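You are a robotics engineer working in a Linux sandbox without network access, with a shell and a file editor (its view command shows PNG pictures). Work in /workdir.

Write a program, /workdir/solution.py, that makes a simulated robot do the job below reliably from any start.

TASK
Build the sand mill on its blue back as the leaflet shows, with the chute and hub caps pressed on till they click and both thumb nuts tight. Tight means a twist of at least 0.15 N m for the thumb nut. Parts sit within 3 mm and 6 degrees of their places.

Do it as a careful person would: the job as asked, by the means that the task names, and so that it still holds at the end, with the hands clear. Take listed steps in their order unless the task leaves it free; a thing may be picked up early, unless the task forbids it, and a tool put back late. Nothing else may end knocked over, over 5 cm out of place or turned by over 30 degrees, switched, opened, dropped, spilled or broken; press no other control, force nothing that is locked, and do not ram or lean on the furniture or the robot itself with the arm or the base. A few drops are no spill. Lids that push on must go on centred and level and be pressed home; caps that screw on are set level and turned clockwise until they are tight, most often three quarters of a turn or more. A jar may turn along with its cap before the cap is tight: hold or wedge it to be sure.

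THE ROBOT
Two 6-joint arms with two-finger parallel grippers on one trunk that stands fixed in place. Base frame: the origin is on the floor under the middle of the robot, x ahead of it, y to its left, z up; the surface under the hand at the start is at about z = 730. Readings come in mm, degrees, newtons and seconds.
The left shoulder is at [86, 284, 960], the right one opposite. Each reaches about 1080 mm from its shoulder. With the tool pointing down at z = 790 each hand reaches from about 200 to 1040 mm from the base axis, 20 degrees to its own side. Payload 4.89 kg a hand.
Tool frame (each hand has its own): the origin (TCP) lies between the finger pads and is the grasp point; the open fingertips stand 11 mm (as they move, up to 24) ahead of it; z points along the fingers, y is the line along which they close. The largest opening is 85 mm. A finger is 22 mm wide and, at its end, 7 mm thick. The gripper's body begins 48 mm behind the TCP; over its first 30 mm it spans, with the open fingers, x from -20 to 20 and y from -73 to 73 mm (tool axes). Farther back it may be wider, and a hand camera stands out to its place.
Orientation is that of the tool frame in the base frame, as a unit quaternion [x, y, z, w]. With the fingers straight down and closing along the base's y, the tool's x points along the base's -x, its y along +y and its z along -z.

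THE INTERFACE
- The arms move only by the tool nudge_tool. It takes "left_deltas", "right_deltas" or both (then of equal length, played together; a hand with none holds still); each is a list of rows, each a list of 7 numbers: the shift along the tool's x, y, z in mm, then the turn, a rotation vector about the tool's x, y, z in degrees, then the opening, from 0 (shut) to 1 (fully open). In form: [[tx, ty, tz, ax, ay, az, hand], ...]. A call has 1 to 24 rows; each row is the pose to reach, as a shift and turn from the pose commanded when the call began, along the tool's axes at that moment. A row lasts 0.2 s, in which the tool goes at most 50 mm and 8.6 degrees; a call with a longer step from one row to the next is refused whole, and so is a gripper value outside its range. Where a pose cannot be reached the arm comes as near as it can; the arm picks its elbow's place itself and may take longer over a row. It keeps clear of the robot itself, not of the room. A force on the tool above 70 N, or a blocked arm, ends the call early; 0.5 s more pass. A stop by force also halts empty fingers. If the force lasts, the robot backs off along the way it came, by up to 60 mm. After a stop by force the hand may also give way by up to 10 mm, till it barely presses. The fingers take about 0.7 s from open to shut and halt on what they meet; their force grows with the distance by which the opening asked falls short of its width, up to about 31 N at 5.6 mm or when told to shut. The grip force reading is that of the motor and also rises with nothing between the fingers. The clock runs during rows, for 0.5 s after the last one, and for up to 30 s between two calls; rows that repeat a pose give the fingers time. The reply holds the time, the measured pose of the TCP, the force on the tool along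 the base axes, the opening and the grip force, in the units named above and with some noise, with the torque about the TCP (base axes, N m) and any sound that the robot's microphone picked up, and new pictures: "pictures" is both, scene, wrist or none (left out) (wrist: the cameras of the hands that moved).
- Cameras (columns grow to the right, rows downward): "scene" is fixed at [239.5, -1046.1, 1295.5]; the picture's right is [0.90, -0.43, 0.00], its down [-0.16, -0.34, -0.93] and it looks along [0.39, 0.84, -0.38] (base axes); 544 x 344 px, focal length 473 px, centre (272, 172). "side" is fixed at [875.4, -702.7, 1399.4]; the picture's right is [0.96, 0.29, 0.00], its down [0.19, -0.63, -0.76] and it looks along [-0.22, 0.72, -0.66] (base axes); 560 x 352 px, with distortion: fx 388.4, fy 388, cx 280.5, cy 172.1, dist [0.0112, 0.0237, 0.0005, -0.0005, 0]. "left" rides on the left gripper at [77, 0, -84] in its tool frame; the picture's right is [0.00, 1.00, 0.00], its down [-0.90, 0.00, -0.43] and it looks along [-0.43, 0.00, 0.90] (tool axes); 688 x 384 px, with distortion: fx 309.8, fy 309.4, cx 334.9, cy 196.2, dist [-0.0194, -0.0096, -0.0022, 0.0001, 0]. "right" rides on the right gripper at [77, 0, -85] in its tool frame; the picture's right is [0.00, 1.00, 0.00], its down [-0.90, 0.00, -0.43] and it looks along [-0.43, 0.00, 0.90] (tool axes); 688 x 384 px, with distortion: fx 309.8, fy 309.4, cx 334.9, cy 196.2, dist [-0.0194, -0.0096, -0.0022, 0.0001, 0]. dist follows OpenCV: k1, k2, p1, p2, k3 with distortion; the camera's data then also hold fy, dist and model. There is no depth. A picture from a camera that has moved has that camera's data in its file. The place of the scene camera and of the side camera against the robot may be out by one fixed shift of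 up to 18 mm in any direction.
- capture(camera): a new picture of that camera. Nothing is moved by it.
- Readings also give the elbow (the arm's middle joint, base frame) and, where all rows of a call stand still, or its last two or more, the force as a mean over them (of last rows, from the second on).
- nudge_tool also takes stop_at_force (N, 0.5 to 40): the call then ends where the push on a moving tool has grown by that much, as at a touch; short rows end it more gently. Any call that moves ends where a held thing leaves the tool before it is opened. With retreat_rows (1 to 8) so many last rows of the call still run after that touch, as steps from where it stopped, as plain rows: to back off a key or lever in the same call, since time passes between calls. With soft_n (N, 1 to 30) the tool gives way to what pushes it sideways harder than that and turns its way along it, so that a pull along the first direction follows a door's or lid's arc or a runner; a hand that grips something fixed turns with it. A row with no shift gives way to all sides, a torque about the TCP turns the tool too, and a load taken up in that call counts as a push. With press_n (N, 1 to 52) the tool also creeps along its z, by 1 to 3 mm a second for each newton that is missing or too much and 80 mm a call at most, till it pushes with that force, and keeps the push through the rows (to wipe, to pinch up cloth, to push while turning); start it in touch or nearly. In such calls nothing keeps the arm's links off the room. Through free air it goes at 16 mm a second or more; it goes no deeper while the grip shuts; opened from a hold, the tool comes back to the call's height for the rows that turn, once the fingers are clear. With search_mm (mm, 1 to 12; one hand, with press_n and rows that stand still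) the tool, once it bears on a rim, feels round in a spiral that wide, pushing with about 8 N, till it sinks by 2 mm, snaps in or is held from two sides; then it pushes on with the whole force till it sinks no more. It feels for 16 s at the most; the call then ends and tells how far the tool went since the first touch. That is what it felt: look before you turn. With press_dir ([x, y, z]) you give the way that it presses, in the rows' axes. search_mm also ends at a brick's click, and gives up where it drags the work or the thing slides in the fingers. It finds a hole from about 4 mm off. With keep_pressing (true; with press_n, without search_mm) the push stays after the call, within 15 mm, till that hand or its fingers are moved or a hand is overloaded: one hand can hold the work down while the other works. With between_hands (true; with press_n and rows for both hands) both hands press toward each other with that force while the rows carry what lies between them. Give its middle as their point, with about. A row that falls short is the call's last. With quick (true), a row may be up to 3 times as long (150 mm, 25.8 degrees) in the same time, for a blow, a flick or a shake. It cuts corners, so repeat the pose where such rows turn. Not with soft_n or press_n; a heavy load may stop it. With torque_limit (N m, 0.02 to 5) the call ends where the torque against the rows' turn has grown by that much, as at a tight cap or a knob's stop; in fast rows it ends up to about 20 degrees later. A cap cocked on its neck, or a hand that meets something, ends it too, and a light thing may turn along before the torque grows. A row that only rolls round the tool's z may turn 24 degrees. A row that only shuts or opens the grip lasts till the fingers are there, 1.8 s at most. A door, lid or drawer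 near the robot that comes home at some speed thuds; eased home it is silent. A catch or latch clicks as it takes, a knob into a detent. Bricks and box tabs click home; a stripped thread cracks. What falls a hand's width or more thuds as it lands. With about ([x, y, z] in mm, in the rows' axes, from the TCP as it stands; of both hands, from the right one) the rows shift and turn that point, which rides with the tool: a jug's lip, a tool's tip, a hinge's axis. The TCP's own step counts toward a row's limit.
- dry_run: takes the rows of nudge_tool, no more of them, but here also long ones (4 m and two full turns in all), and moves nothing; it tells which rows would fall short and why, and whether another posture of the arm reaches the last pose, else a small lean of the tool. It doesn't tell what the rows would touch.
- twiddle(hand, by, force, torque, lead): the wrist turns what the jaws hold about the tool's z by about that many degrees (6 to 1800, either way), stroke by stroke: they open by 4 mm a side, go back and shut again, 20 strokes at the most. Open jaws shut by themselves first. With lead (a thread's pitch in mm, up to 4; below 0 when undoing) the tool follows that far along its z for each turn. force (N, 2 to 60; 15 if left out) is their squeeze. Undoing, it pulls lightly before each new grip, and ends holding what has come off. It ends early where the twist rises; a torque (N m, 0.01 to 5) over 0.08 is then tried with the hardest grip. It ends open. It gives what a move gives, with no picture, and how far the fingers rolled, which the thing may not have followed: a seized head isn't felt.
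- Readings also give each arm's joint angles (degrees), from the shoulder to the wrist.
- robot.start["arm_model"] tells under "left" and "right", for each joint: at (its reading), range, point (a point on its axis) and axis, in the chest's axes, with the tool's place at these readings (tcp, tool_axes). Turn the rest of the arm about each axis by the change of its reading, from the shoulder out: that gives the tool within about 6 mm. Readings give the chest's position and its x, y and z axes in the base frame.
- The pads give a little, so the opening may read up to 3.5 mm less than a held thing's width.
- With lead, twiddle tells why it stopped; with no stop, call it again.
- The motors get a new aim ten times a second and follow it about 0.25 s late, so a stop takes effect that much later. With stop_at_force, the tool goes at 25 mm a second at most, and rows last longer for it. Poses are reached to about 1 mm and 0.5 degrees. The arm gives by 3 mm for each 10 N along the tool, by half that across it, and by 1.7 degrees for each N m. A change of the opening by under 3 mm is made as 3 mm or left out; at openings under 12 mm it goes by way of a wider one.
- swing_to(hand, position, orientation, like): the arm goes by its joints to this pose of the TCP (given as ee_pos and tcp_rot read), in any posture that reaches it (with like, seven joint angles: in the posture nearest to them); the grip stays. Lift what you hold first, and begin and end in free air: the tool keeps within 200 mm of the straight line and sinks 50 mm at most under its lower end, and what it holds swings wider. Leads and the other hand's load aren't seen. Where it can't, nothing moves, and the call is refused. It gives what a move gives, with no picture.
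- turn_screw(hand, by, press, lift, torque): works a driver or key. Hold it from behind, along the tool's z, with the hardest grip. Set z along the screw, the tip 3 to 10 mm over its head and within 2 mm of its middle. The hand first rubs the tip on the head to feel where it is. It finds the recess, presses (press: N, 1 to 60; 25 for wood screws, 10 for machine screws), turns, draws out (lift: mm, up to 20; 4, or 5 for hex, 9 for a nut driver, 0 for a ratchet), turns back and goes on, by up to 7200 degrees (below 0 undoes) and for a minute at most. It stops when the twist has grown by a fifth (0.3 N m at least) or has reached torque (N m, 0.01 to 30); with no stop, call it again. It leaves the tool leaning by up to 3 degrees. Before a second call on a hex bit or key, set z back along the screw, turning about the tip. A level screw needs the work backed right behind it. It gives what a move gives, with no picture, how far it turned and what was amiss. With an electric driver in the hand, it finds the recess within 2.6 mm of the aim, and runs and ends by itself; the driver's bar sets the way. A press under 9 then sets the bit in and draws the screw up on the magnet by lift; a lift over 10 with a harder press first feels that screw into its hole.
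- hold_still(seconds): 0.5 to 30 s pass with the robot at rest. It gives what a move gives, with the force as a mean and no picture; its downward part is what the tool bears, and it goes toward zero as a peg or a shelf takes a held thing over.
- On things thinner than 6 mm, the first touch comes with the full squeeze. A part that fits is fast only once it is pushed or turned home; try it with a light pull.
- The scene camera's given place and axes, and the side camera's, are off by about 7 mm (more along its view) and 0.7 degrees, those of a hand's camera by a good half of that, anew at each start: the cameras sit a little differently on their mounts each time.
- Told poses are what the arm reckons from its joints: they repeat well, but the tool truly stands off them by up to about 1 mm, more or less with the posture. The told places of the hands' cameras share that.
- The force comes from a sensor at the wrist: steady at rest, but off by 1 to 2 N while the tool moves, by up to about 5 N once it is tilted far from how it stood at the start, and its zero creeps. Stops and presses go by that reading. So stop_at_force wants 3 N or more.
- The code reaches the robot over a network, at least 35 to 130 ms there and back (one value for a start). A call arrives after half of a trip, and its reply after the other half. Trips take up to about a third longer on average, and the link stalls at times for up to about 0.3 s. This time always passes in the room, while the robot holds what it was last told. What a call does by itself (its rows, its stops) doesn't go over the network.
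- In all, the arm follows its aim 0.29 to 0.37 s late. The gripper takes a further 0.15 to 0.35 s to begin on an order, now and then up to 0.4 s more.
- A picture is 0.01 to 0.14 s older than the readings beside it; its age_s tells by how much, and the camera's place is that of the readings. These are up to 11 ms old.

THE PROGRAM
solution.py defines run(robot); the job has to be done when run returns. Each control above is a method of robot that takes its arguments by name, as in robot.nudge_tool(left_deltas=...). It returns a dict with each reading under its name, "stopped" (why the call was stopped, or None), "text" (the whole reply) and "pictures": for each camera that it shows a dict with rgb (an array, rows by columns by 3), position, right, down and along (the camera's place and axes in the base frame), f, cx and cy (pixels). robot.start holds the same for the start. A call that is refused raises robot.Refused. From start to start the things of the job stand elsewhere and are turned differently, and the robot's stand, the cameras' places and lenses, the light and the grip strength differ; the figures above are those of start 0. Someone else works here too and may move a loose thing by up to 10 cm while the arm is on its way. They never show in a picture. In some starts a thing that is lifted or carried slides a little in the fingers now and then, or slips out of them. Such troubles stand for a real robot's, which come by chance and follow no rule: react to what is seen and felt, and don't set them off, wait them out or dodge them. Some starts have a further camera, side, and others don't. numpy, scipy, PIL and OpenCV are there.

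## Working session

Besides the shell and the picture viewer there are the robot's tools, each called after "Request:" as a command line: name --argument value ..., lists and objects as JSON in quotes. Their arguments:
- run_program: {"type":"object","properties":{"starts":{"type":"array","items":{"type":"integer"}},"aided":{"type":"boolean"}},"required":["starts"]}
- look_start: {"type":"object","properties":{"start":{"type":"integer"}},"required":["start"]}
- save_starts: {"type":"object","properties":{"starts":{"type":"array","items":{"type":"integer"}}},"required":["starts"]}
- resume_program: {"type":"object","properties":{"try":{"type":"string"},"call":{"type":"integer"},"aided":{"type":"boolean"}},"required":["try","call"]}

Start 0 reads:
time: 0.0
left_ee_pos: [654.1, 395.2, 1038.0]
left_tcp_rot: [0.001, 1.0, 0.0, 0.0]
left_contact_force: [0.0, 0.0, 0.0]
left_torque: [0.0, 0.0, 0.0]
left_gripper_width: 85.2
left_grip_force: 0.1
left_joint angles: [-10.7, 13.4, 0.0, 90.4, 103.8, 90.0, -10.7]
left_elbow: [158.0, 431.0, 1373.2]
right_ee_pos: [725.6, -300.9, 973.9]
right_tcp_rot: [0.001, 1.0, 0.0, 0.0]
right_contact_force: [0.0, 0.0, 0.0]
right_torque: [0.0, 0.0, 0.0]
right_gripper_width: 85.2
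right_grip_force: 0.1
right_joint angles: [-1.2, 26.7, 0.0, 81.7, 108.4, 90.0, -1.2]
right_elbow: [250.8, -417.0, 1340.0]
chest position: [-0.0, -0.0, 960.1]
chest axes: [[1.0, -0.0004, 0.0], [0.0004, 1.0, 0.0], [0.0, 0.0, 1.0]]
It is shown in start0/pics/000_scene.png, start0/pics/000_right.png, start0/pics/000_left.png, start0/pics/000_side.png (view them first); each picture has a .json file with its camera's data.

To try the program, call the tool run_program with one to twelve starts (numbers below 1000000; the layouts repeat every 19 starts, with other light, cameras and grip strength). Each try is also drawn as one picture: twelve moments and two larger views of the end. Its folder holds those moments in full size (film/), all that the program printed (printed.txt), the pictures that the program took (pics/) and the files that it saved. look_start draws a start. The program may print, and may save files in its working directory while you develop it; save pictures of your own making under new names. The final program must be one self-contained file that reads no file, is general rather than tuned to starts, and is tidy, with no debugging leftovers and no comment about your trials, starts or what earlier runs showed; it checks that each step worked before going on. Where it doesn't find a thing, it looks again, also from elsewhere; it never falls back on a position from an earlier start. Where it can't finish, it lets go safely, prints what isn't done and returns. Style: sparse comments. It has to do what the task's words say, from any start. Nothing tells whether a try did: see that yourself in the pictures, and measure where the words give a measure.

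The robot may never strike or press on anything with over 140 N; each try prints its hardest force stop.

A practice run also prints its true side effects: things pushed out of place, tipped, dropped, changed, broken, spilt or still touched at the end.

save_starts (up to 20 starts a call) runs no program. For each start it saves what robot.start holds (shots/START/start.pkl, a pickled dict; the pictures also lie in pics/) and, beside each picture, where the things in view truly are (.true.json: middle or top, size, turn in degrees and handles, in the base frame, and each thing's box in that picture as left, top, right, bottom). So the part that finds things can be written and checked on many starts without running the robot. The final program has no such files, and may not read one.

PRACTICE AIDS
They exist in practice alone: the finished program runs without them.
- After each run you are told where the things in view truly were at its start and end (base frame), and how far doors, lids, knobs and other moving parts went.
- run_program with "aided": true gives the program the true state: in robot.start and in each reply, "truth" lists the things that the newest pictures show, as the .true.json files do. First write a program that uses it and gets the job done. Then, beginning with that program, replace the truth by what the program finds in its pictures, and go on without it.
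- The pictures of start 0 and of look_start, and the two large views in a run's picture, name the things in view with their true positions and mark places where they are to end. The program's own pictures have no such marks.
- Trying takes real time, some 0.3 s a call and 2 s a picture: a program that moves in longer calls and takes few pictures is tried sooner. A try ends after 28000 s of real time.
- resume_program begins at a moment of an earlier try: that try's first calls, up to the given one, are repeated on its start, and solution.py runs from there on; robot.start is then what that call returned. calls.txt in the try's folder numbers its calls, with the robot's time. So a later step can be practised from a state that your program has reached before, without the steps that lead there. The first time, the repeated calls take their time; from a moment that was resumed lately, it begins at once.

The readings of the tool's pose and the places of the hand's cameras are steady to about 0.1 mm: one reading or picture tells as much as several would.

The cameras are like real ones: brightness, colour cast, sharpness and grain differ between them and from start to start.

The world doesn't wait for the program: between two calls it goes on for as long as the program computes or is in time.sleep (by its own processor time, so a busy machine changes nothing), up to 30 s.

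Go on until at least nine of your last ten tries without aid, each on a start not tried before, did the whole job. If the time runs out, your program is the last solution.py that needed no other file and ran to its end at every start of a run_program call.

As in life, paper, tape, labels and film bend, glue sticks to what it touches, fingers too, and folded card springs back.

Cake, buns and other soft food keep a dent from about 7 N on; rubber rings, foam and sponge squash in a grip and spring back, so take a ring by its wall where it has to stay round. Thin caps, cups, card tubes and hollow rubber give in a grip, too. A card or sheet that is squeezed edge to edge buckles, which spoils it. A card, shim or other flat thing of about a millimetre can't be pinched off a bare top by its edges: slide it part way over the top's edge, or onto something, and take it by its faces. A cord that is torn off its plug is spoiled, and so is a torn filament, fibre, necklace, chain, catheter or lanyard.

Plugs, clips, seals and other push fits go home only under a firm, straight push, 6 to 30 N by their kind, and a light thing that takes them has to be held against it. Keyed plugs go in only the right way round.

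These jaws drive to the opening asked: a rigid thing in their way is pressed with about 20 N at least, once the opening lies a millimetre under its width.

```bash
cd /workdir; ls -laR . | head -60; cat start0/pics/*.json; nproc; free -g; python3 -c "import cv2, scipy, numpy; print(cv2.__version__, scipy.__version__, numpy.__version__)"; pip list 2>/dev/null
```

```text
.:
total 16
drwxr-xr-x  4 agent agent 4096 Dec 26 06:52 .
drwxr-xr-x 22 root  root  4096 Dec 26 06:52 ..
drwxr-xr-x  2 agent agent 4096 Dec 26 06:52 pics
drwxr-xr-x  3 agent agent 4096 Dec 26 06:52 start0

./pics:
total 8
drwxr-xr-x 2 agent agent 4096 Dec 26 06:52 .
drwxr-xr-x 4 agent agent 4096 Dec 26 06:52 ..

./start0:
total 12
drwxr-xr-x 3 agent agent 4096 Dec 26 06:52 .
drwxr-xr-x 4 agent agent 4096 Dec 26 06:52 ..
drwxr-xr-x 2 agent agent 4096 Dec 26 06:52 pics

./start0/pics:
total 1360
drwxr-xr-x 2 agent agent   4096 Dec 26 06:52 .
drwxr-xr-x 3 agent agent   4096 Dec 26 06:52 ..
-rw-r--r-- 1 agent agent    273 Jan  1  1970 000_left.json
-rw-r--r-- 1 agent agent 327849 Jan  1  1970 000_left.png
-rw-r--r-- 1 agent agent    273 Jan  1  1970 000_right.json
-rw-r--r-- 1 agent agent 384141 Jan  1  1970 000_right.png
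-rw-r--r-- 1 agent agent    198 Jan  1  1970 000_scene.json
-rw-r--r-- 1 agent agent 320337 Jan  1  1970 000_scene.png
-rw-r--r-- 1 agent agent    274 Jan  1  1970 000_side.json
-rw-r--r-- 1 agent agent 324679 Jan  1  1970 000_side.png
{"position": [578.3, 395.1, 1123.0], "right": [0.0005, 1.0, 0.0005], "down": [0.9027, -0.0006, 0.4303], "along": [0.4303, 0.0002, -0.9027], "f": 309.8, "cx": 334.9, "cy": 196.2, "fy": 309.4, "dist": [-0.0194, -0.0096, -0.0022, 0.0001, 0], "model": "radial", "age_s": 0.043}{"position": [648.7, -300.2, 1059.8], "right": [-0.0, 1.0, -0.0002], "down": [0.9028, 0.0002, 0.4301], "along": [0.4301, -0.0001, -0.9028], "f": 309.8, "cx": 334.9, "cy": 196.2, "fy": 309.4, "dist": [-0.0194, -0.0096, -0.0022, 0.0001, 0], "model": "radial", "age_s": 0.051}{"position": [239.5, -1046.1, 1295.5], "right": [0.9048, -0.4258, 0.0], "down": [-0.1602, -0.3405, -0.9265], "along": [0.3945, 0.8383, -0.3763], "f": 472.6, "cx": 272.0, "cy": 172.0, "age_s": 0.086}{"position": [875.4, -702.7, 1399.4], "right": [0.9565, 0.2918, 0.0], "down": [0.1913, -0.6271, -0.7551], "along": [-0.2203, 0.7222, -0.6556], "f": 388.4, "cx": 280.5, "cy": 172.1, "fy": 388.0, "dist": [0.0112, 0.0237, 0.0005, -0.0005, 0], "model": "radial", "age_s": 0.083}2
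               total        used        free      shared  buff/cache   available
Mem:               3           0           3           0           0           3
Swap:              0           0           0
4.12.0 1.16.1 2.3.5
```

View /workdir/start0/pics/000_scene.png

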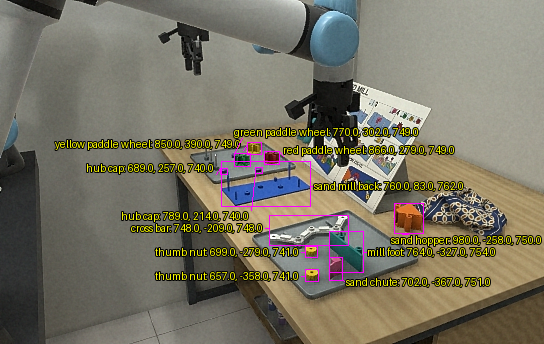

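View /workdir/start0/pics/000_right.png

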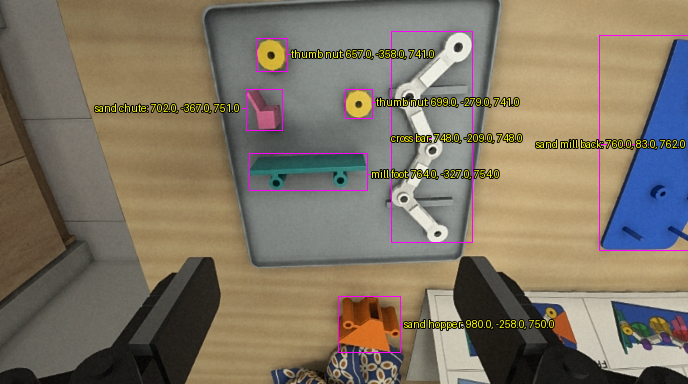

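View /workdir/start0/pics/000_left.png

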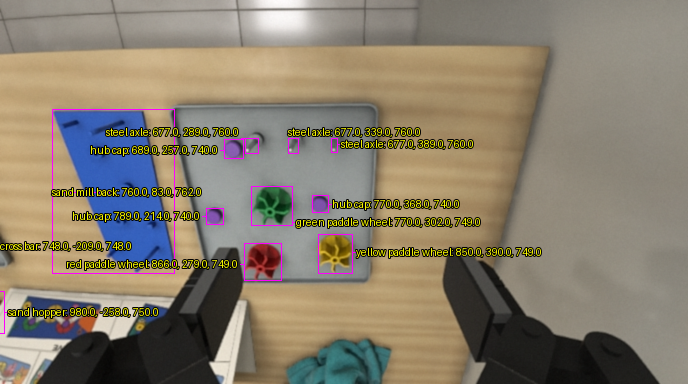

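View /workdir/start0/pics/000_side.png

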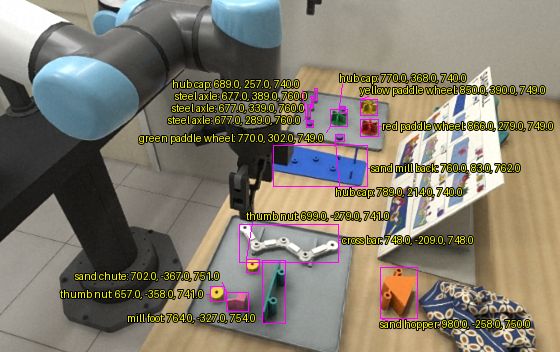

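Request:
save_starts --starts '[0,1,2,3,4,5,6,7,8,9,10,11,12,13,14,15,16,17,18]'

```text
shots/0: start.pkl, pics/000_scene.true.json, pics/000_right.true.json, pics/000_left.true.json, pics/000_side.true.json
shots/1: start.pkl, pics/000_scene.true.json, pics/000_right.true.json, pics/000_left.true.json, pics/000_side.true.json
shots/2: start.pkl, pics/000_scene.true.json, pics/000_right.true.json, pics/000_left.true.json, pics/000_side.true.json
shots/3: start.pkl, pics/000_scene.true.json, pics/000_right.true.json, pics/000_left.true.json, pics/000_side.true.json
shots/4: start.pkl, pics/000_scene.true.json, pics/000_right.true.json, pics/000_left.true.json, pics/000_side.true.json
shots/5: start.pkl, pics/000_scene.true.json, pics/000_right.true.json, pics/000_left.true.json, pics/000_side.true.json
shots/6: start.pkl, pics/000_scene.true.json, pics/000_right.true.json, pics/000_left.true.json, pics/000_side.true.json
shots/7: start.pkl, pics/000_scene.true.json, pics/000_right.true.json, pics/000_left.true.json, pics/000_side.true.json
shots/8: start.pkl, pics/000_scene.true.json, pics/000_right.true.json, pics/000_left.true.json, pics/000_side.true.json
shots/9: start.pkl, pics/000_scene.true.json, pics/000_right.true.json, pics/000_left.true.json, pics/000_side.true.json
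shots/10: start.pkl, pics/000_scene.true.json, pics/000_right.true.json, pics/000_left.true.json, pics/000_side.true.json
shots/11: start.pkl, pics/000_scene.true.json, pics/000_right.true.json, pics/000_left.true.json, pics/000_side.true.json
shots/12: start.pkl, pics/000_scene.true.json, pics/000_right.true.json, pics/000_left.true.json, pics/000_side.true.json
shots/13: start.pkl, pics/000_scene.true.json, pics/000_right.true.json, pics/000_left.true.json, pics/000_side.true.json
shots/14: start.pkl, pics/000_scene.true.json, pics/000_right.true.json, pics/000_left.true.json, pics/000_side.true.json
shots/15: start.pkl, pics/000_scene.true.json, pics/000_right.true.json, pics/000_left.true.json, pics/000_side.true.json
shots/16: start.pkl, pics/000_scene.true.json, pics/000_right.true.json, pics/000_left.true.json, pics/000_side.true.json
shots/17: start.pkl, pics/000_scene.true.json, pics/000_right.true.json, pics/000_left.true.json, pics/000_side.true.json
shots/18: start.pkl, pics/000_scene.true.json, pics/000_right.true.json, pics/000_left.true.json, pics/000_side.true.json
```

Request:
look_start --start 1

```text
time: 0.0
left_ee_pos: [545.0, 274.1, 1031.6]
left_tcp_rot: [0.001, 1.0, 0.0, 0.0]
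left_contact_force: [0.0, 0.0, 0.0]
left_torque: [0.0, 0.0, 0.0]
left_gripper_width: 85.1
left_grip_force: 0.0
left_joint angles: [1.4, 1.7, 0.0, 104.8, 106.5, 89.9, 1.3]
left_elbow: [71.9, 413.0, 1385.0]
right_ee_pos: [548.0, -116.7, 1021.9]
right_tcp_rot: [0.0, 1.0, 0.0, 0.0]
right_contact_force: [0.0, 0.0, 0.0]
right_torque: [0.0, 0.0, 0.0]
right_gripper_width: 85.1
right_grip_force: 0.0
right_joint angles: [18.4, 11.3, 0.0, 95.5, 106.8, 90.0, 18.4]
right_elbow: [137.0, -386.9, 1377.1]
chest position: [-0.1, 0.0, 960.1]
chest axes: [[1.0, -0.0004, 0.0], [0.0004, 1.0, 0.0], [0.0, 0.0, 1.0]]
pictures: runs/002_start1/pics/000_scene.png, runs/002_start1/pics/000_right.png, runs/002_start1/pics/000_left.png, runs/002_start1/pics/000_side.png
```

```bash
cd /workdir; ls shots/0 shots/0/pics; cat shots/0/pics/000_side.true.json; echo; cat shots/0/pics/000_right.true.json; python3 -c "
import pickle
d=pickle.load(open('shots/0/start.pkl','rb'))
for k,v in d.items():
    if k=='pictures':
        for c,p in v.items(): print(c,{a:(b if a!='rgb' else b.shape) for a,b in p.items()})
    else: print(k,':',v)
"
```

```text
shots/0:
pics
start.pkl

shots/0/pics:
000_left.json
000_left.png
000_left.true.json
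000_right.json
000_right.png
000_right.true.json
000_scene.json
000_scene.png
000_scene.true.json
000_side.json
000_side.png
000_side.true.json
{"time_s": 0.0, "things": [{"name": "sand mill back", "centre": [760.0, 83.0, 762.0], "size": [120.0, 240.0, 64.0], "yaw": -91.0, "tilt": 0, "foot_top_z": [730.0, 794.0], "box": [273, 145, 367, 186]}, {"name": "cross bar", "centre": [748.0, -209.0, 748.0], "size": [67.0, 218.0, 12.0], "yaw": -88.0, "tilt": 2, "foot_top_z": [741.0, 755.0], "box": [239, 224, 338, 262]}, {"name": "steel axle", "centre": [677.0, 389.0, 760.0], "size": [6.0, 6.0, 52.0], "yaw": -90.0, "tilt": 0, "foot_top_z": [734.0, 786.0], "box": [314, 88, 317, 100]}, {"name": "red paddle wheel", "centre": [866.0, 279.0, 749.0], "size": [52.0, 52.0, 30.0], "yaw": 28.0, "tilt": 0, "foot_top_z": [734.0, 764.0], "box": [360, 119, 378, 136]}, {"name": "steel axle", "centre": [677.0, 339.0, 760.0], "size": [6.0, 6.0, 52.0], "yaw": -90.0, "tilt": 0, "foot_top_z": [734.0, 786.0], "box": [311, 96, 313, 107]}, {"name": "yellow paddle wheel", "centre": [850.0, 390.0, 749.0], "size": [52.0, 52.0, 30.0], "yaw": -73.0, "tilt": 0, "foot_top_z": [734.0, 764.0], "box": [360, 99, 377, 115]}, {"name": "steel axle", "centre": [677.0, 289.0, 760.0], "size": [6.0, 6.0, 52.0], "yaw": -90.0, "tilt": 0, "foot_top_z": [734.0, 786.0], "box": [307, 104, 310, 116]}, {"name": "green paddle wheel", "centre": [770.0, 302.0, 749.0], "size": [52.0, 52.0, 30.0], "yaw": -159.0, "tilt": 0, "foot_top_z": [734.0, 764.0], "box": [330, 109, 347, 126]}, {"name": "sand hopper", "centre": [980.0, -258.0, 750.0], "size": [76.0, 50.0, 41.0], "yaw": -105.0, "tilt": 0, "foot_top_z": [730.0, 771.0], "box": [380, 267, 417, 318]}, {"name": "mill foot", "centre": [764.0, -327.0, 754.0], "size": [112.0, 21.0, 41.0], "yaw":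 -88.0, "tilt": 0, "foot_top_z": [734.0, 775.0], "box": [262, 260, 285, 323]}, {"name": "hub cap", "centre": [770.0, 368.0, 740.0], "size": [22.0, 22.0, 12.0], "yaw": 41.0, "tilt": 0, "foot_top_z": [734.0, 746.0], "box": [339, 106, 345, 112]}, {"name": "hub cap", "centre": [789.0, 214.0, 740.0], "size": [22.0, 22.0, 12.0], "yaw": 76.0, "tilt": 0, "foot_top_z": [734.0, 746.0], "box": [335, 134, 344, 141]}, {"name": "hub cap", "centre": [689.0, 257.0, 740.0], "size": [22.0, 22.0, 12.0], "yaw": -56.0, "tilt": 0, "foot_top_z": [734.0, 746.0], "box": [306, 120, 313, 127]}, {"name": "sand chute", "centre": [702.0, -367.0, 751.0], "size": [22.0, 33.0, 34.0], "yaw": -88.0, "tilt": 0, "foot_top_z": [734.0, 768.0], "box": [226, 292, 248, 311]}, {"name": "thumb nut", "centre": [699.0, -279.0, 741.0], "size": [26.0, 25.0, 15.0], "yaw": -121.0, "tilt": 0, "foot_top_z": [734.0, 749.0], "box": [246, 259, 259, 272]}, {"name": "thumb nut", "centre": [657.0, -358.0, 741.0], "size": [26.0, 25.0, 15.0], "yaw": -88.0, "tilt": 0, "foot_top_z": [734.0, 749.0], "box": [210, 286, 224, 301]}]}
{"time_s": 0.0, "things": [{"name": "sand mill back", "centre": [760.0, 83.0, 762.0], "size": [120.0, 240.0, 64.0], "yaw": -91.0, "tilt": 0, "foot_top_z": [730.0, 794.0], "box": [599, 35, 698, 250]}, {"name": "cross bar", "centre": [748.0, -209.0, 748.0], "size": [67.0, 218.0, 12.0], "yaw": -88.0, "tilt": 2, "foot_top_z": [741.0, 755.0], "box": [391, 31, 472, 242]}, {"name": "steel axle", "centre": [677.0, 389.0, 760.0], "size": [6.0, 6.0, 52.0], "yaw": -90.0, "tilt": 0, "foot_top_z": [734.0, 786.0]}, {"name": "red paddle wheel", "centre": [866.0, 279.0, 749.0], "size": [52.0, 52.0, 30.0], "yaw": 28.0, "tilt": 0, "foot_top_z": [734.0, 764.0]}, {"name": "steel axle", "centre": [677.0, 339.0, 760.0], "size":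 [6.0, 6.0, 52.0], "yaw": -90.0, "tilt": 0, "foot_top_z": [734.0, 786.0]}, {"name": "yellow paddle wheel", "centre": [850.0, 390.0, 749.0], "size": [52.0, 52.0, 30.0], "yaw": -73.0, "tilt": 0, "foot_top_z": [734.0, 764.0]}, {"name": "steel axle", "centre": [677.0, 289.0, 760.0], "size": [6.0, 6.0, 52.0], "yaw": -90.0, "tilt": 0, "foot_top_z": [734.0, 786.0]}, {"name": "green paddle wheel", "centre": [770.0, 302.0, 749.0], "size": [52.0, 52.0, 30.0], "yaw": -159.0, "tilt": 0, "foot_top_z": [734.0, 764.0]}, {"name": "sand hopper", "centre": [980.0, -258.0, 750.0], "size": [76.0, 50.0, 41.0], "yaw": -105.0, "tilt": 0, "foot_top_z": [730.0, 771.0], "box": [338, 296, 400, 352]}, {"name": "mill foot", "centre": [764.0, -327.0, 754.0], "size": [112.0, 21.0, 41.0], "yaw": -88.0, "tilt": 0, "foot_top_z": [734.0, 775.0], "box": [249, 153, 367, 190]}, {"name": "hub cap", "centre": [770.0, 368.0, 740.0], "size": [22.0, 22.0, 12.0], "yaw": 41.0, "tilt": 0, "foot_top_z": [734.0, 746.0]}, {"name": "hub cap", "centre": [789.0, 214.0, 740.0], "size": [22.0, 22.0, 12.0], "yaw": 76.0, "tilt": 0, "foot_top_z": [734.0, 746.0]}, {"name": "hub cap", "centre": [689.0, 257.0, 740.0], "size": [22.0, 22.0, 12.0], "yaw": -56.0, "tilt": 0, "foot_top_z": [734.0, 746.0]}, {"name": "sand chute", "centre": [702.0, -367.0, 751.0], "size": [22.0, 33.0, 34.0], "yaw": -88.0, "tilt": 0, "foot_top_z": [734.0, 768.0], "box": [246, 89, 282, 130]}, {"name": "thumb nut", "centre": [699.0, -279.0, 741.0], "size": [26.0, 25.0, 15.0], "yaw": -121.0, "tilt": 0, "foot_top_z": [734.0, 749.0], "box": [345, 89, 372, 118]}, {"name": "thumb nut", "centre": [657.0, -358.0, 741.0], "size": [26.0, 25.0, 15.0], "yaw": -88.0, "tilt": 0, "foot_top_z": [734.0, 749.0], "box": [256, 38, 287, 71]}]}stopped : None
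text : time: 0.0
left_ee_pos: [654.1, 395.2, 1038.0]
left_tcp_rot: [0.001, 1.0, 0.0, 0.0]
left_contact_force: [0.0, 0.0, 0.0]
left_torque: [0.0, 0.0, 0.0]
left_gripper_width: 85.2
left_grip_force: 0.1
left_joint angles: [-10.7, 13.4, 0.0, 90.4, 103.8, 90.0, -10.7]
left_elbow: [158.0, 431.0, 1373.2]
right_ee_pos: [725.6, -300.9, 973.9]
right_tcp_rot: [0.001, 1.0, 0.0, 0.0]
right_contact_force: [0.0, 0.0, 0.0]
right_torque: [0.0, 0.0, 0.0]
right_gripper_width: 85.2
right_grip_force: 0.1
right_joint angles: [-1.2, 26.7, 0.0, 81.7, 108.4, 90.0, -1.2]
right_elbow: [250.8, -417.0, 1340.0]
chest position: [-0.0, -0.0, 960.1]
chest axes: [[1.0, -0.0004, 0.0], [0.0004, 1.0, 0.0], [0.0, 0.0, 1.0]]
time : 0.0
left_ee_pos : [654.1, 395.2, 1038.0]
left_tcp_rot : [0.001, 1.0, 0.0, 0.0]
left_contact_force : [0.0, 0.0, 0.0]
left_torque : [0.0, 0.0, 0.0]
left_gripper_width : 85.2
left_grip_force : 0.1
left_joint angles : [-10.7, 13.4, 0.0, 90.4, 103.8, 90.0, -10.7]
left_elbow : [158.0, 431.0, 1373.2]
right_ee_pos : [725.6, -300.9, 973.9]
right_tcp_rot : [0.001, 1.0, 0.0, 0.0]
right_contact_force : [0.0, 0.0, 0.0]
right_torque : [0.0, 0.0, 0.0]
right_gripper_width : 85.2
right_grip_force : 0.1
right_joint angles : [-1.2, 26.7, 0.0, 81.7, 108.4, 90.0, -1.2]
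right_elbow : [250.8, -417.0, 1340.0]
chest position : [-0.0, -0.0, 960.1]
chest axes : [[1.0, -0.0004, 0.0], [0.0004, 1.0, 0.0], [0.0, 0.0, 1.0]]
scene {'position': array([  239.5, -1046.1,  1295.5]), 'right': array([ 0.9048, -0.4258,  0.    ]), 'down': array([-0.1602, -0.3405, -0.9265]), 'along': array([ 0.3945,  0.8383, -0.3763]), 'f': 472.6, 'cx': 272.0, 'cy': 172.0, 'age_s': 0.086, 'rgb': (344, 544, 3)}
right {'position': array([ 648.7, -300.2, 1059.8]), 'right': array([-0.e+00,  1.e+00, -2.e-04]), 'down': array([9.028e-01, 2.000e-04, 4.301e-01]), 'along': array([ 4.301e-01, -1.000e-04, -9.028e-01]), 'f': 309.8, 'cx': 334.9, 'cy': 196.2, 'fy': 309.4, 'dist': array([-0.0194, -0.0096, -0.0022,  0.0001,  0.    ]), 'model': 'radial', 'age_s': 0.051, 'rgb': (384, 688, 3)}
left {'position': array([ 578.3,  395.1, 1123. ]), 'right': array([5.e-04, 1.e+00, 5.e-04]), 'down': array([ 9.027e-01, -6.000e-04,  4.303e-01]), 'along': array([ 4.303e-01,  2.000e-04, -9.027e-01]), 'f': 309.8, 'cx': 334.9, 'cy': 196.2, 'fy': 309.4, 'dist': array([-0.0194, -0.0096, -0.0022,  0.0001,  0.    ]), 'model': 'radial', 'age_s': 0.043, 'rgb': (384, 688, 3)}
side {'position': array([ 875.4, -702.7, 1399.4]), 'right': array([0.9565, 0.2918, 0.    ]), 'down': array([ 0.1913, -0.6271, -0.7551]), 'along': array([-0.2203,  0.7222, -0.6556]), 'f': 388.4, 'cx': 280.5, 'cy': 172.1, 'fy': 388.0, 'dist': array([ 0.0112,  0.0237,  0.0005, -0.0005,  0.    ]), 'model': 'radial', 'age_s': 0.083, 'rgb': (352, 560, 3)}
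arm_model : {'left': {'at': [-10.67, 13.37, 0.0, 90.44, 103.83, 90.0, -10.74], 'range': [[-170.0, 170.0], [-95.0, 112.0], [0.0, 0.0], [2.0, 164.0], [-66.0, 273.0], [-170.0, 170.0], [-175.0, 175.0]], 'point': [[60.0, 420.0, 0.0], [85.6, 284.4, 0.0], [85.6, 284.4, 0.0], [157.9, 431.3, 413.5], [532.0, 501.8, 319.9], [555.5, 377.0, 319.9], [653.8, 395.5, 220.0]], 'axis': [[0.0, 0.0, -1.0], [-0.1851, 0.9827, 0.0], [0.0, 0.0, 0.0], [-0.1851, 0.9827, 0.0], [0.1851, -0.9827, 0.0], [0.9827, 0.1851, 0.0004], [-0.0004, 0.0, 1.0]], 'slides': [False, False, False, False, False, False, False], 'tcp': [653.9, 395.5, 77.9], 'tool_axes': [[-1.0, 0.0013, -0.0004], [0.0013, 1.0, 0.0], [0.0004, 0.0, -1.0]]}, 'right': {'at': [-1.23, 26.71, 0.0, 81.68, 108.39, 90.02, -1.2], 'range': [[-170.0, 170.0], [-95.0, 112.0], [0.0, 0.0], [2.0, 164.0], [-66.0, 273.0], [-170.0, 170.0], [-175.0, 175.0]], 'point': [[60.0, -420.0, 0.0], [63.0, -282.0, 0.0], [63.0, -282.0, 0.0], [251.1, -417.1, 379.7], [623.0, -425.1, 256.0], [625.7, -298.1, 256.0], [725.7, -300.3, 156.0]], 'axis': [[0.0, 0.0, 1.0], [0.0215, 0.9998, 0.0], [0.0, 0.0, 0.0], [0.0215, 0.9998, 0.0], [-0.0215, -0.9998, 0.0], [-0.9998, 0.0215, 0.0], [0.0, -0.0004, -1.0]], 'slides': [False, False, False, False, False, False, False], 'tcp': [725.7, -300.4, 13.9], 'tool_axes': [[-1.0, 0.0005, 0.0], [0.0005, 1.0, -0.0004], [0.0, -0.0004, -1.0]]}}
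```

View /workdir/runs/002_start1/pics/000_scene.png

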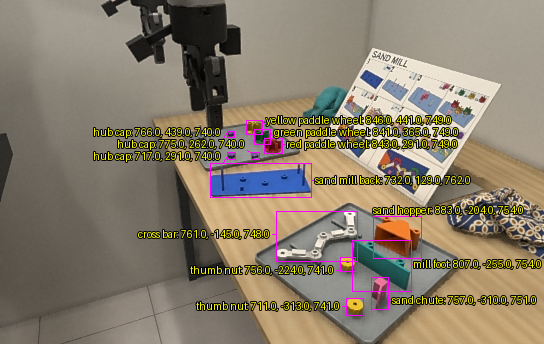

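View /workdir/runs/002_start1/pics/000_right.png

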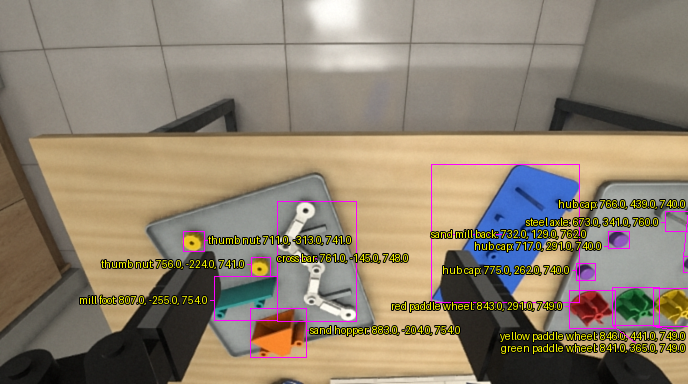

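```bash
cd /workdir; mkdir -p tools; cat > tools/tab.py <<'E'
import json,glob,pickle
for s in range(19):
    T={}
    seen=[]
    for f in sorted(glob.glob(f'shots/{s}/pics/*.true.json')):
        for t in json.load(open(f))['things']:
            k=(t['name'],tuple(t['centre']))
            T[k]=t
    d=pickle.load(open(f'shots/{s}/start.pkl','rb'))
    print('START',s,d['left_ee_pos'],d['right_ee_pos'],list(d['pictures']), d['pictures']['left']['rgb'].shape, d['pictures']['left']['f'],d['chest position'])
    for k in sorted(T):
        t=T[k]; print('   ',t['name'],t['centre'],t['size'],t['yaw'],t['tilt'],t['foot_top_z'], {a:b for a,b in t.items() if a not in('name','centre','size','yaw','tilt','foot_top_z','box')})
E
python3 tools/tab.py > tab.txt; grep START tab.txt; sed -n 1,75p tab.txt
cat > tools/sheet.py <<'E'
import sys,cv2,numpy as np
out=sys.argv[1]; cols=int(sys.argv[2]); sc=float(sys.argv[3]); fs=sys.argv[4:]
ims=[cv2.imread(f) for f in fs]
h=max(i.shape[0] for i in ims); w=max(i.shape[1] for i in ims)
rows=(len(ims)+cols-1)//cols
S=np.zeros((rows*h,cols*w,3),np.uint8)
for k,i in enumerate(ims):
    S[(k//cols)*h:(k//cols)*h+i.shape[0],(k%cols)*w:(k%cols)*w+i.shape[1]]=i
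    cv2.putText(S,fs[k][-32:],((k%cols)*w+3,(k//cols)*h+14),0,0.45,(0,0,255),1)
if sc!=1: S=cv2.resize(S,None,fx=sc,fy=sc,interpolation=cv2.INTER_CUBIC if sc>1 else cv2.INTER_AREA)
cv2.imwrite(out,S)
E
mkdir -p v; python3 tools/sheet.py v/a.png 3 1 $(for s in 0 1 2 3 4 5 6 7 8; do echo shots/$s/pics/000_scene.png; done)
```

```text
START 0 [654.1, 395.2, 1038.0] [725.6, -300.9, 973.9] ['scene', 'right', 'left', 'side'] (384, 688, 3) 309.8 [-0.0, -0.0, 960.1]
START 1 [545.0, 274.1, 1031.6] [548.0, -116.7, 1021.9] ['scene', 'right', 'left', 'side'] (384, 688, 3) 309.8 [-0.1, 0.0, 960.1]
START 2 [609.6, 254.4, 1032.8] [640.5, -288.6, 992.0] ['scene', 'right', 'left', 'side'] (384, 688, 3) 309.8 [-0.0, -0.0, 960.0]
START 3 [204.3, 791.3, 1049.6] [467.9, 76.1, 1007.0] ['scene', 'right', 'left', 'side'] (384, 688, 3) 309.8 [0.0, -0.0, 960.1]
START 4 [553.3, 302.6, 977.2] [638.1, -184.1, 972.1] ['scene', 'right', 'left', 'side'] (384, 688, 3) 309.8 [-0.1, -0.1, 959.9]
START 5 [286.1, 536.6, 987.9] [661.4, -310.2, 1051.8] ['scene', 'right', 'left', 'side'] (384, 688, 3) 309.8 [-0.1, -0.1, 960.1]
START 6 [517.8, 311.9, 1044.8] [657.9, -236.4, 988.4] ['scene', 'right', 'left', 'side'] (384, 688, 3) 309.8 [-0.0, 0.1, 959.9]
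START 7 [361.4, 661.2, 991.7] [553.0, -91.8, 1019.5] ['scene', 'right', 'left', 'side'] (384, 688, 3) 309.8 [0.0, 0.1, 959.8]
START 8 [516.4, 382.6, 1050.0] [548.8, -116.2, 1039.6] ['scene', 'right', 'left', 'side'] (384, 688, 3) 309.8 [-0.0, 0.2, 960.0]
START 9 [596.3, 248.4, 1019.2] [596.8, -230.6, 1006.3] ['scene', 'right', 'left', 'side'] (384, 688, 3) 309.8 [0.0, 0.1, 959.8]
START 10 [538.2, 155.6, 1027.0] [592.5, -280.4, 1045.6] ['scene', 'right', 'left', 'side'] (384, 688, 3) 309.8 [0.1, -0.2, 960.1]
START 11 [681.7, 297.2, 1053.4] [692.4, -404.3, 1062.1] ['scene', 'right', 'left', 'side'] (384, 688, 3) 309.8 [-0.0, -0.1, 960.0]
START 12 [684.2, 373.0, 1036.5] [524.8, -197.3, 1024.1] ['scene', 'right', 'left', 'side'] (384, 688, 3) 309.8 [-0.0, 0.0, 960.0]
START 13 [695.6, 301.4, 986.6] [667.1, -356.9, 980.2] ['scene', 'right', 'left', 'side'] (384, 688, 3) 309.8 [0.1, -0.0, 960.0]
START 14 [600.3, 216.0, 1042.9] [526.1, -193.1, 992.5] ['scene', 'right', 'left', 'side'] (384, 688, 3) 309.8 [-0.0, -0.0, 959.9]
START 15 [641.6, 235.3, 1072.3] [606.5, -217.5, 1040.2] ['scene', 'right', 'left', 'side'] (384, 688, 3) 309.8 [-0.0, -0.1, 960.0]
START 16 [596.4, 275.7, 1054.3] [661.4, -225.5, 1036.0] ['scene', 'right', 'left', 'side'] (384, 688, 3) 309.8 [-0.0, 0.0, 960.1]
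START 17 [540.3, 271.2, 1015.8] [654.7, -162.6, 983.8] ['scene', 'right', 'left', 'side'] (384, 688, 3) 309.8 [-0.2, 0.1, 960.0]
START 18 [596.7, 322.5, 1052.1] [555.3, -250.6, 1018.7] ['scene', 'right', 'left', 'side'] (384, 688, 3) 309.8 [-0.0, 0.0, 960.0]
START 0 [654.1, 395.2, 1038.0] [725.6, -300.9, 973.9] ['scene', 'right', 'left', 'side'] (384, 688, 3) 309.8 [-0.0, -0.0, 960.1]
    cross bar [748.0, -209.0, 748.0] [67.0, 218.0, 12.0] -88.0 2 [741.0, 755.0] {}
    green paddle wheel [770.0, 302.0, 749.0] [52.0, 52.0, 30.0] -159.0 0 [734.0, 764.0] {}
    hub cap [689.0, 257.0, 740.0] [22.0, 22.0, 12.0] -56.0 0 [734.0, 746.0] {}
    hub cap [770.0, 368.0, 740.0] [22.0, 22.0, 12.0] 41.0 0 [734.0, 746.0] {}
    hub cap [789.0, 214.0, 740.0] [22.0, 22.0, 12.0] 76.0 0 [734.0, 746.0] {}
    mill foot [764.0, -327.0, 754.0] [112.0, 21.0, 41.0] -88.0 0 [734.0, 775.0] {}
    red paddle wheel [866.0, 279.0, 749.0] [52.0, 52.0, 30.0] 28.0 0 [734.0, 764.0] {}
    sand chute [702.0, -367.0, 751.0] [22.0, 33.0, 34.0] -88.0 0 [734.0, 768.0] {}
    sand hopper [980.0, -258.0, 750.0] [76.0, 50.0, 41.0] -105.0 0 [730.0, 771.0] {}
    sand mill back [760.0, 83.0, 762.0] [120.0, 240.0, 64.0] -91.0 0 [730.0, 794.0] {}
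    steel axle [677.0, 289.0, 760.0] [6.0, 6.0, 52.0] -90.0 0 [734.0, 786.0] {}
    steel axle [677.0, 339.0, 760.0] [6.0, 6.0, 52.0] -90.0 0 [734.0, 786.0] {}
    steel axle [677.0, 389.0, 760.0] [6.0, 6.0, 52.0] -90.0 0 [734.0, 786.0] {}
    thumb nut [657.0, -358.0, 741.0] [26.0, 25.0, 15.0] -88.0 0 [734.0, 749.0] {}
    thumb nut [699.0, -279.0, 741.0] [26.0, 25.0, 15.0] -121.0 0 [734.0, 749.0] {}
    yellow paddle wheel [850.0, 390.0, 749.0] [52.0, 52.0, 30.0] -73.0 0 [734.0, 764.0] {}
START 1 [545.0, 274.1, 1031.6] [548.0, -116.7, 1021.9] ['scene', 'right', 'left', 'side'] (384, 688, 3) 309.8 [-0.1, 0.0, 960.1]
    cross bar [761.0, -145.0, 748.0] [67.0, 218.0, 12.0] -73.0 2 [741.0, 755.0] {}
    green paddle wheel [841.0, 365.0, 749.0] [52.0, 52.0, 30.0] -179.0 0 [734.0, 764.0] {}
    hub cap [717.0, 291.0, 740.0] [22.0, 22.0, 12.0] 81.0 0 [734.0, 746.0] {}
    hub cap [766.0, 439.0, 740.0] [22.0, 22.0, 12.0] 136.0 0 [734.0, 746.0] {}
    hub cap [775.0, 262.0, 740.0] [22.0, 22.0, 12.0] -161.0 0 [734.0, 746.0] {}
    mill foot [807.0, -255.0, 754.0] [112.0, 21.0, 41.0] -73.0 0 [734.0, 775.0] {}
    red paddle wheel [843.0, 291.0, 749.0] [52.0, 52.0, 30.0] -90.0 0 [734.0, 764.0] {}
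    sand chute [757.0, -310.0, 751.0] [22.0, 33.0, 34.0] -73.0 0 [734.0, 768.0] {}
    sand hopper [883.0, -204.0, 754.0] [76.0, 50.0, 41.0] 113.0 0 [734.0, 775.0] {}
    sand mill back [732.0, 129.0, 762.0] [120.0, 240.0, 64.0] 73.0 0 [730.0, 794.0] {}
    steel axle [673.0, 341.0, 760.0] [6.0, 6.0, 52.0] -90.0 0 [734.0, 786.0] {}
    steel axle [673.0, 391.0, 760.0] [6.0, 6.0, 52.0] -90.0 0 [734.0, 786.0] {}
    steel axle [673.0, 441.0, 760.0] [6.0, 6.0, 52.0] -90.0 0 [734.0, 786.0] {}
    thumb nut [711.0, -313.0, 741.0] [26.0, 25.0, 15.0] -73.0 0 [734.0, 749.0] {}
    thumb nut [756.0, -224.0, 741.0] [26.0, 25.0, 15.0] 9.0 0 [734.0, 749.0] {}
    yellow paddle wheel [846.0, 441.0, 749.0] [52.0, 52.0, 30.0] -73.0 0 [734.0, 764.0] {}
START 2 [609.6, 254.4, 1032.8] [640.5, -288.6, 992.0] ['scene', 'right', 'left', 'side'] (384, 688, 3) 309.8 [-0.0, -0.0, 960.0]
    cross bar [810.0, -195.0, 748.0] [67.0, 218.0, 12.0] -95.0 2 [741.0, 755.0] {}
    green paddle wheel [758.0, 366.0, 749.0] [52.0, 52.0, 30.0] 168.0 0 [734.0, 764.0] {}
    hub cap [683.0, 236.0, 740.0] [22.0, 22.0, 12.0] -86.0 0 [734.0, 746.0] {}
    hub cap [706.0, 277.0, 740.0] [22.0, 22.0, 12.0] -139.0 0 [734.0, 746.0] {}
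    hub cap [720.0, 436.0, 740.0] [22.0, 22.0, 12.0] -113.0 0 [734.0, 746.0] {}
    mill foot [810.0, -314.0, 754.0] [112.0, 21.0, 41.0] -95.0 0 [734.0, 775.0] {}
    red paddle wheel [847.0, 258.0, 749.0] [52.0, 52.0, 30.0] -86.0 0 [734.0, 764.0] {}
    sand chute [744.0, -345.0, 751.0] [22.0, 33.0, 34.0] -95.0 0 [734.0, 768.0] {}
    sand hopper [880.0, -324.0, 754.0] [76.0, 50.0, 41.0] -95.0 0 [734.0, 775.0] {}
    sand mill back [741.0, 20.0, 762.0] [120.0, 240.0, 64.0] 40.0 0 [730.0, 794.0] {}
    steel axle [666.0, 395.0, 760.0] [6.0, 6.0, 52.0] -86.0 0 [734.0, 786.0] {}
    steel axle [669.0, 345.0, 760.0] [6.0, 6.0, 52.0] -86.0 0 [734.0, 786.0] {}
    steel axle [673.0, 295.0, 760.0] [6.0, 6.0, 52.0] -86.0 0 [734.0, 786.0] {}
    thumb nut [700.0, -330.0, 741.0] [26.0, 25.0, 15.0] -95.0 0 [734.0, 749.0] {}
    thumb nut [755.0, -279.0, 741.0] [26.0, 25.0, 15.0] -128.0 0 [734.0, 749.0] {}
    yellow paddle wheel [860.0, 425.0, 749.0] [52.0, 52.0, 30.0] 69.0 0 [734.0, 764.0] {}
START 3 [204.3, 791.3, 1049.6] [467.9, 76.1, 1007.0] ['scene', 'right', 'left', 'side'] (384, 688, 3) 309.8 [0.0, -0.0, 960.1]
    cross bar [762.0, 333.0, 748.0] [67.0, 218.0, 12.0] -39.0 2 [741.0, 755.0] {}
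    green paddle wheel [456.0, 752.0, 749.0] [52.0, 52.0, 30.0] -87.0 0 [734.0, 764.0] {}
    hub cap [397.0, 714.0, 740.0] [22.0, 22.0, 12.0] 58.0 0 [734.0, 746.0] {}
    hub cap [402.0, 554.0, 740.0] [22.0, 22.0, 12.0] 81.0 0 [734.0, 746.0] {}
    hub cap [492.0, 651.0, 740.0] [22.0, 22.0, 12.0] 179.0 0 [734.0, 746.0] {}
    mill foot [861.0, 267.0, 754.0] [112.0, 21.0, 41.0] -39.0 0 [734.0, 775.0] {}
    red paddle wheel [517.0, 691.0, 749.0] [52.0, 52.0, 30.0] -43.0 0 [734.0, 764.0] {}
    sand chute [850.0, 194.0, 751.0] [22.0, 33.0, 34.0] -39.0 0 [734.0, 768.0] {}
    sand hopper [902.0, 334.0, 754.0] [76.0, 50.0, 41.0] -22.0 0 [734.0, 775.0] {}
    sand mill back [592.0, 550.0, 762.0] [120.0, 240.0, 64.0] 148.0 0 [730.0, 794.0] {}
    steel axle [270.0, 682.0, 760.0] [6.0, 6.0, 52.0] -45.0 0 [734.0, 786.0] {}
    steel axle [305.0, 646.0, 760.0] [6.0, 6.0, 52.0] -45.0 0 [734.0, 786.0] {}
    steel axle [341.0, 611.0, 760.0] [6.0, 6.0, 52.0] -45.0 0 [734.0, 786.0] {}
    thumb nut [615.0, 359.0, 737.0] [26.0, 25.0, 15.0] 114.0 0 [730.0, 745.0] {}
    thumb nut [813.0, 166.0, 741.0] [26.0, 25.0, 15.0] -39.0 0 [734.0, 749.0] {}
    yellow paddle wheel [382.0, 829.0, 749.0] [52.0, 52.0, 30.0] 83.0 0 [734.0, 764.0] {}
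START 4 [553.3, 302.6, 977.2] [638.1, -184.1, 972.1] ['scene', 'right', 'left', 'side'] (384, 688, 3) 309.8 [-0.1, -0.1, 959.9]
    cross bar [799.0, -153.0, 748.0] [67.0, 218.0, 12.0] -89.0 2 [741.0, 755.0] {}
    green paddle wheel [861.0, 339.0, 749.0] [52.0, 52.0, 30.0] -90.0 0 [734.0, 764.0] {}
    hopper tray [800.0, -225.0, 737.0] [260.0, 280.0, 14.0] -89.0 0 [730.0, 744.0] {}
    hub cap [739.0, 309.0, 740.0] [22.0, 22.0, 12.0] -69.0 0 [734.0, 746.0] {}
    hub cap [783.0, 220.0, 736.0] [22.0, 22.0, 12.0] 68.0 0 [730.0, 742.0] {}
    hub cap [881.0, 508.0, 736.0] [22.0, 22.0, 12.0] 56.0 0 [730.0, 742.0] {}
```

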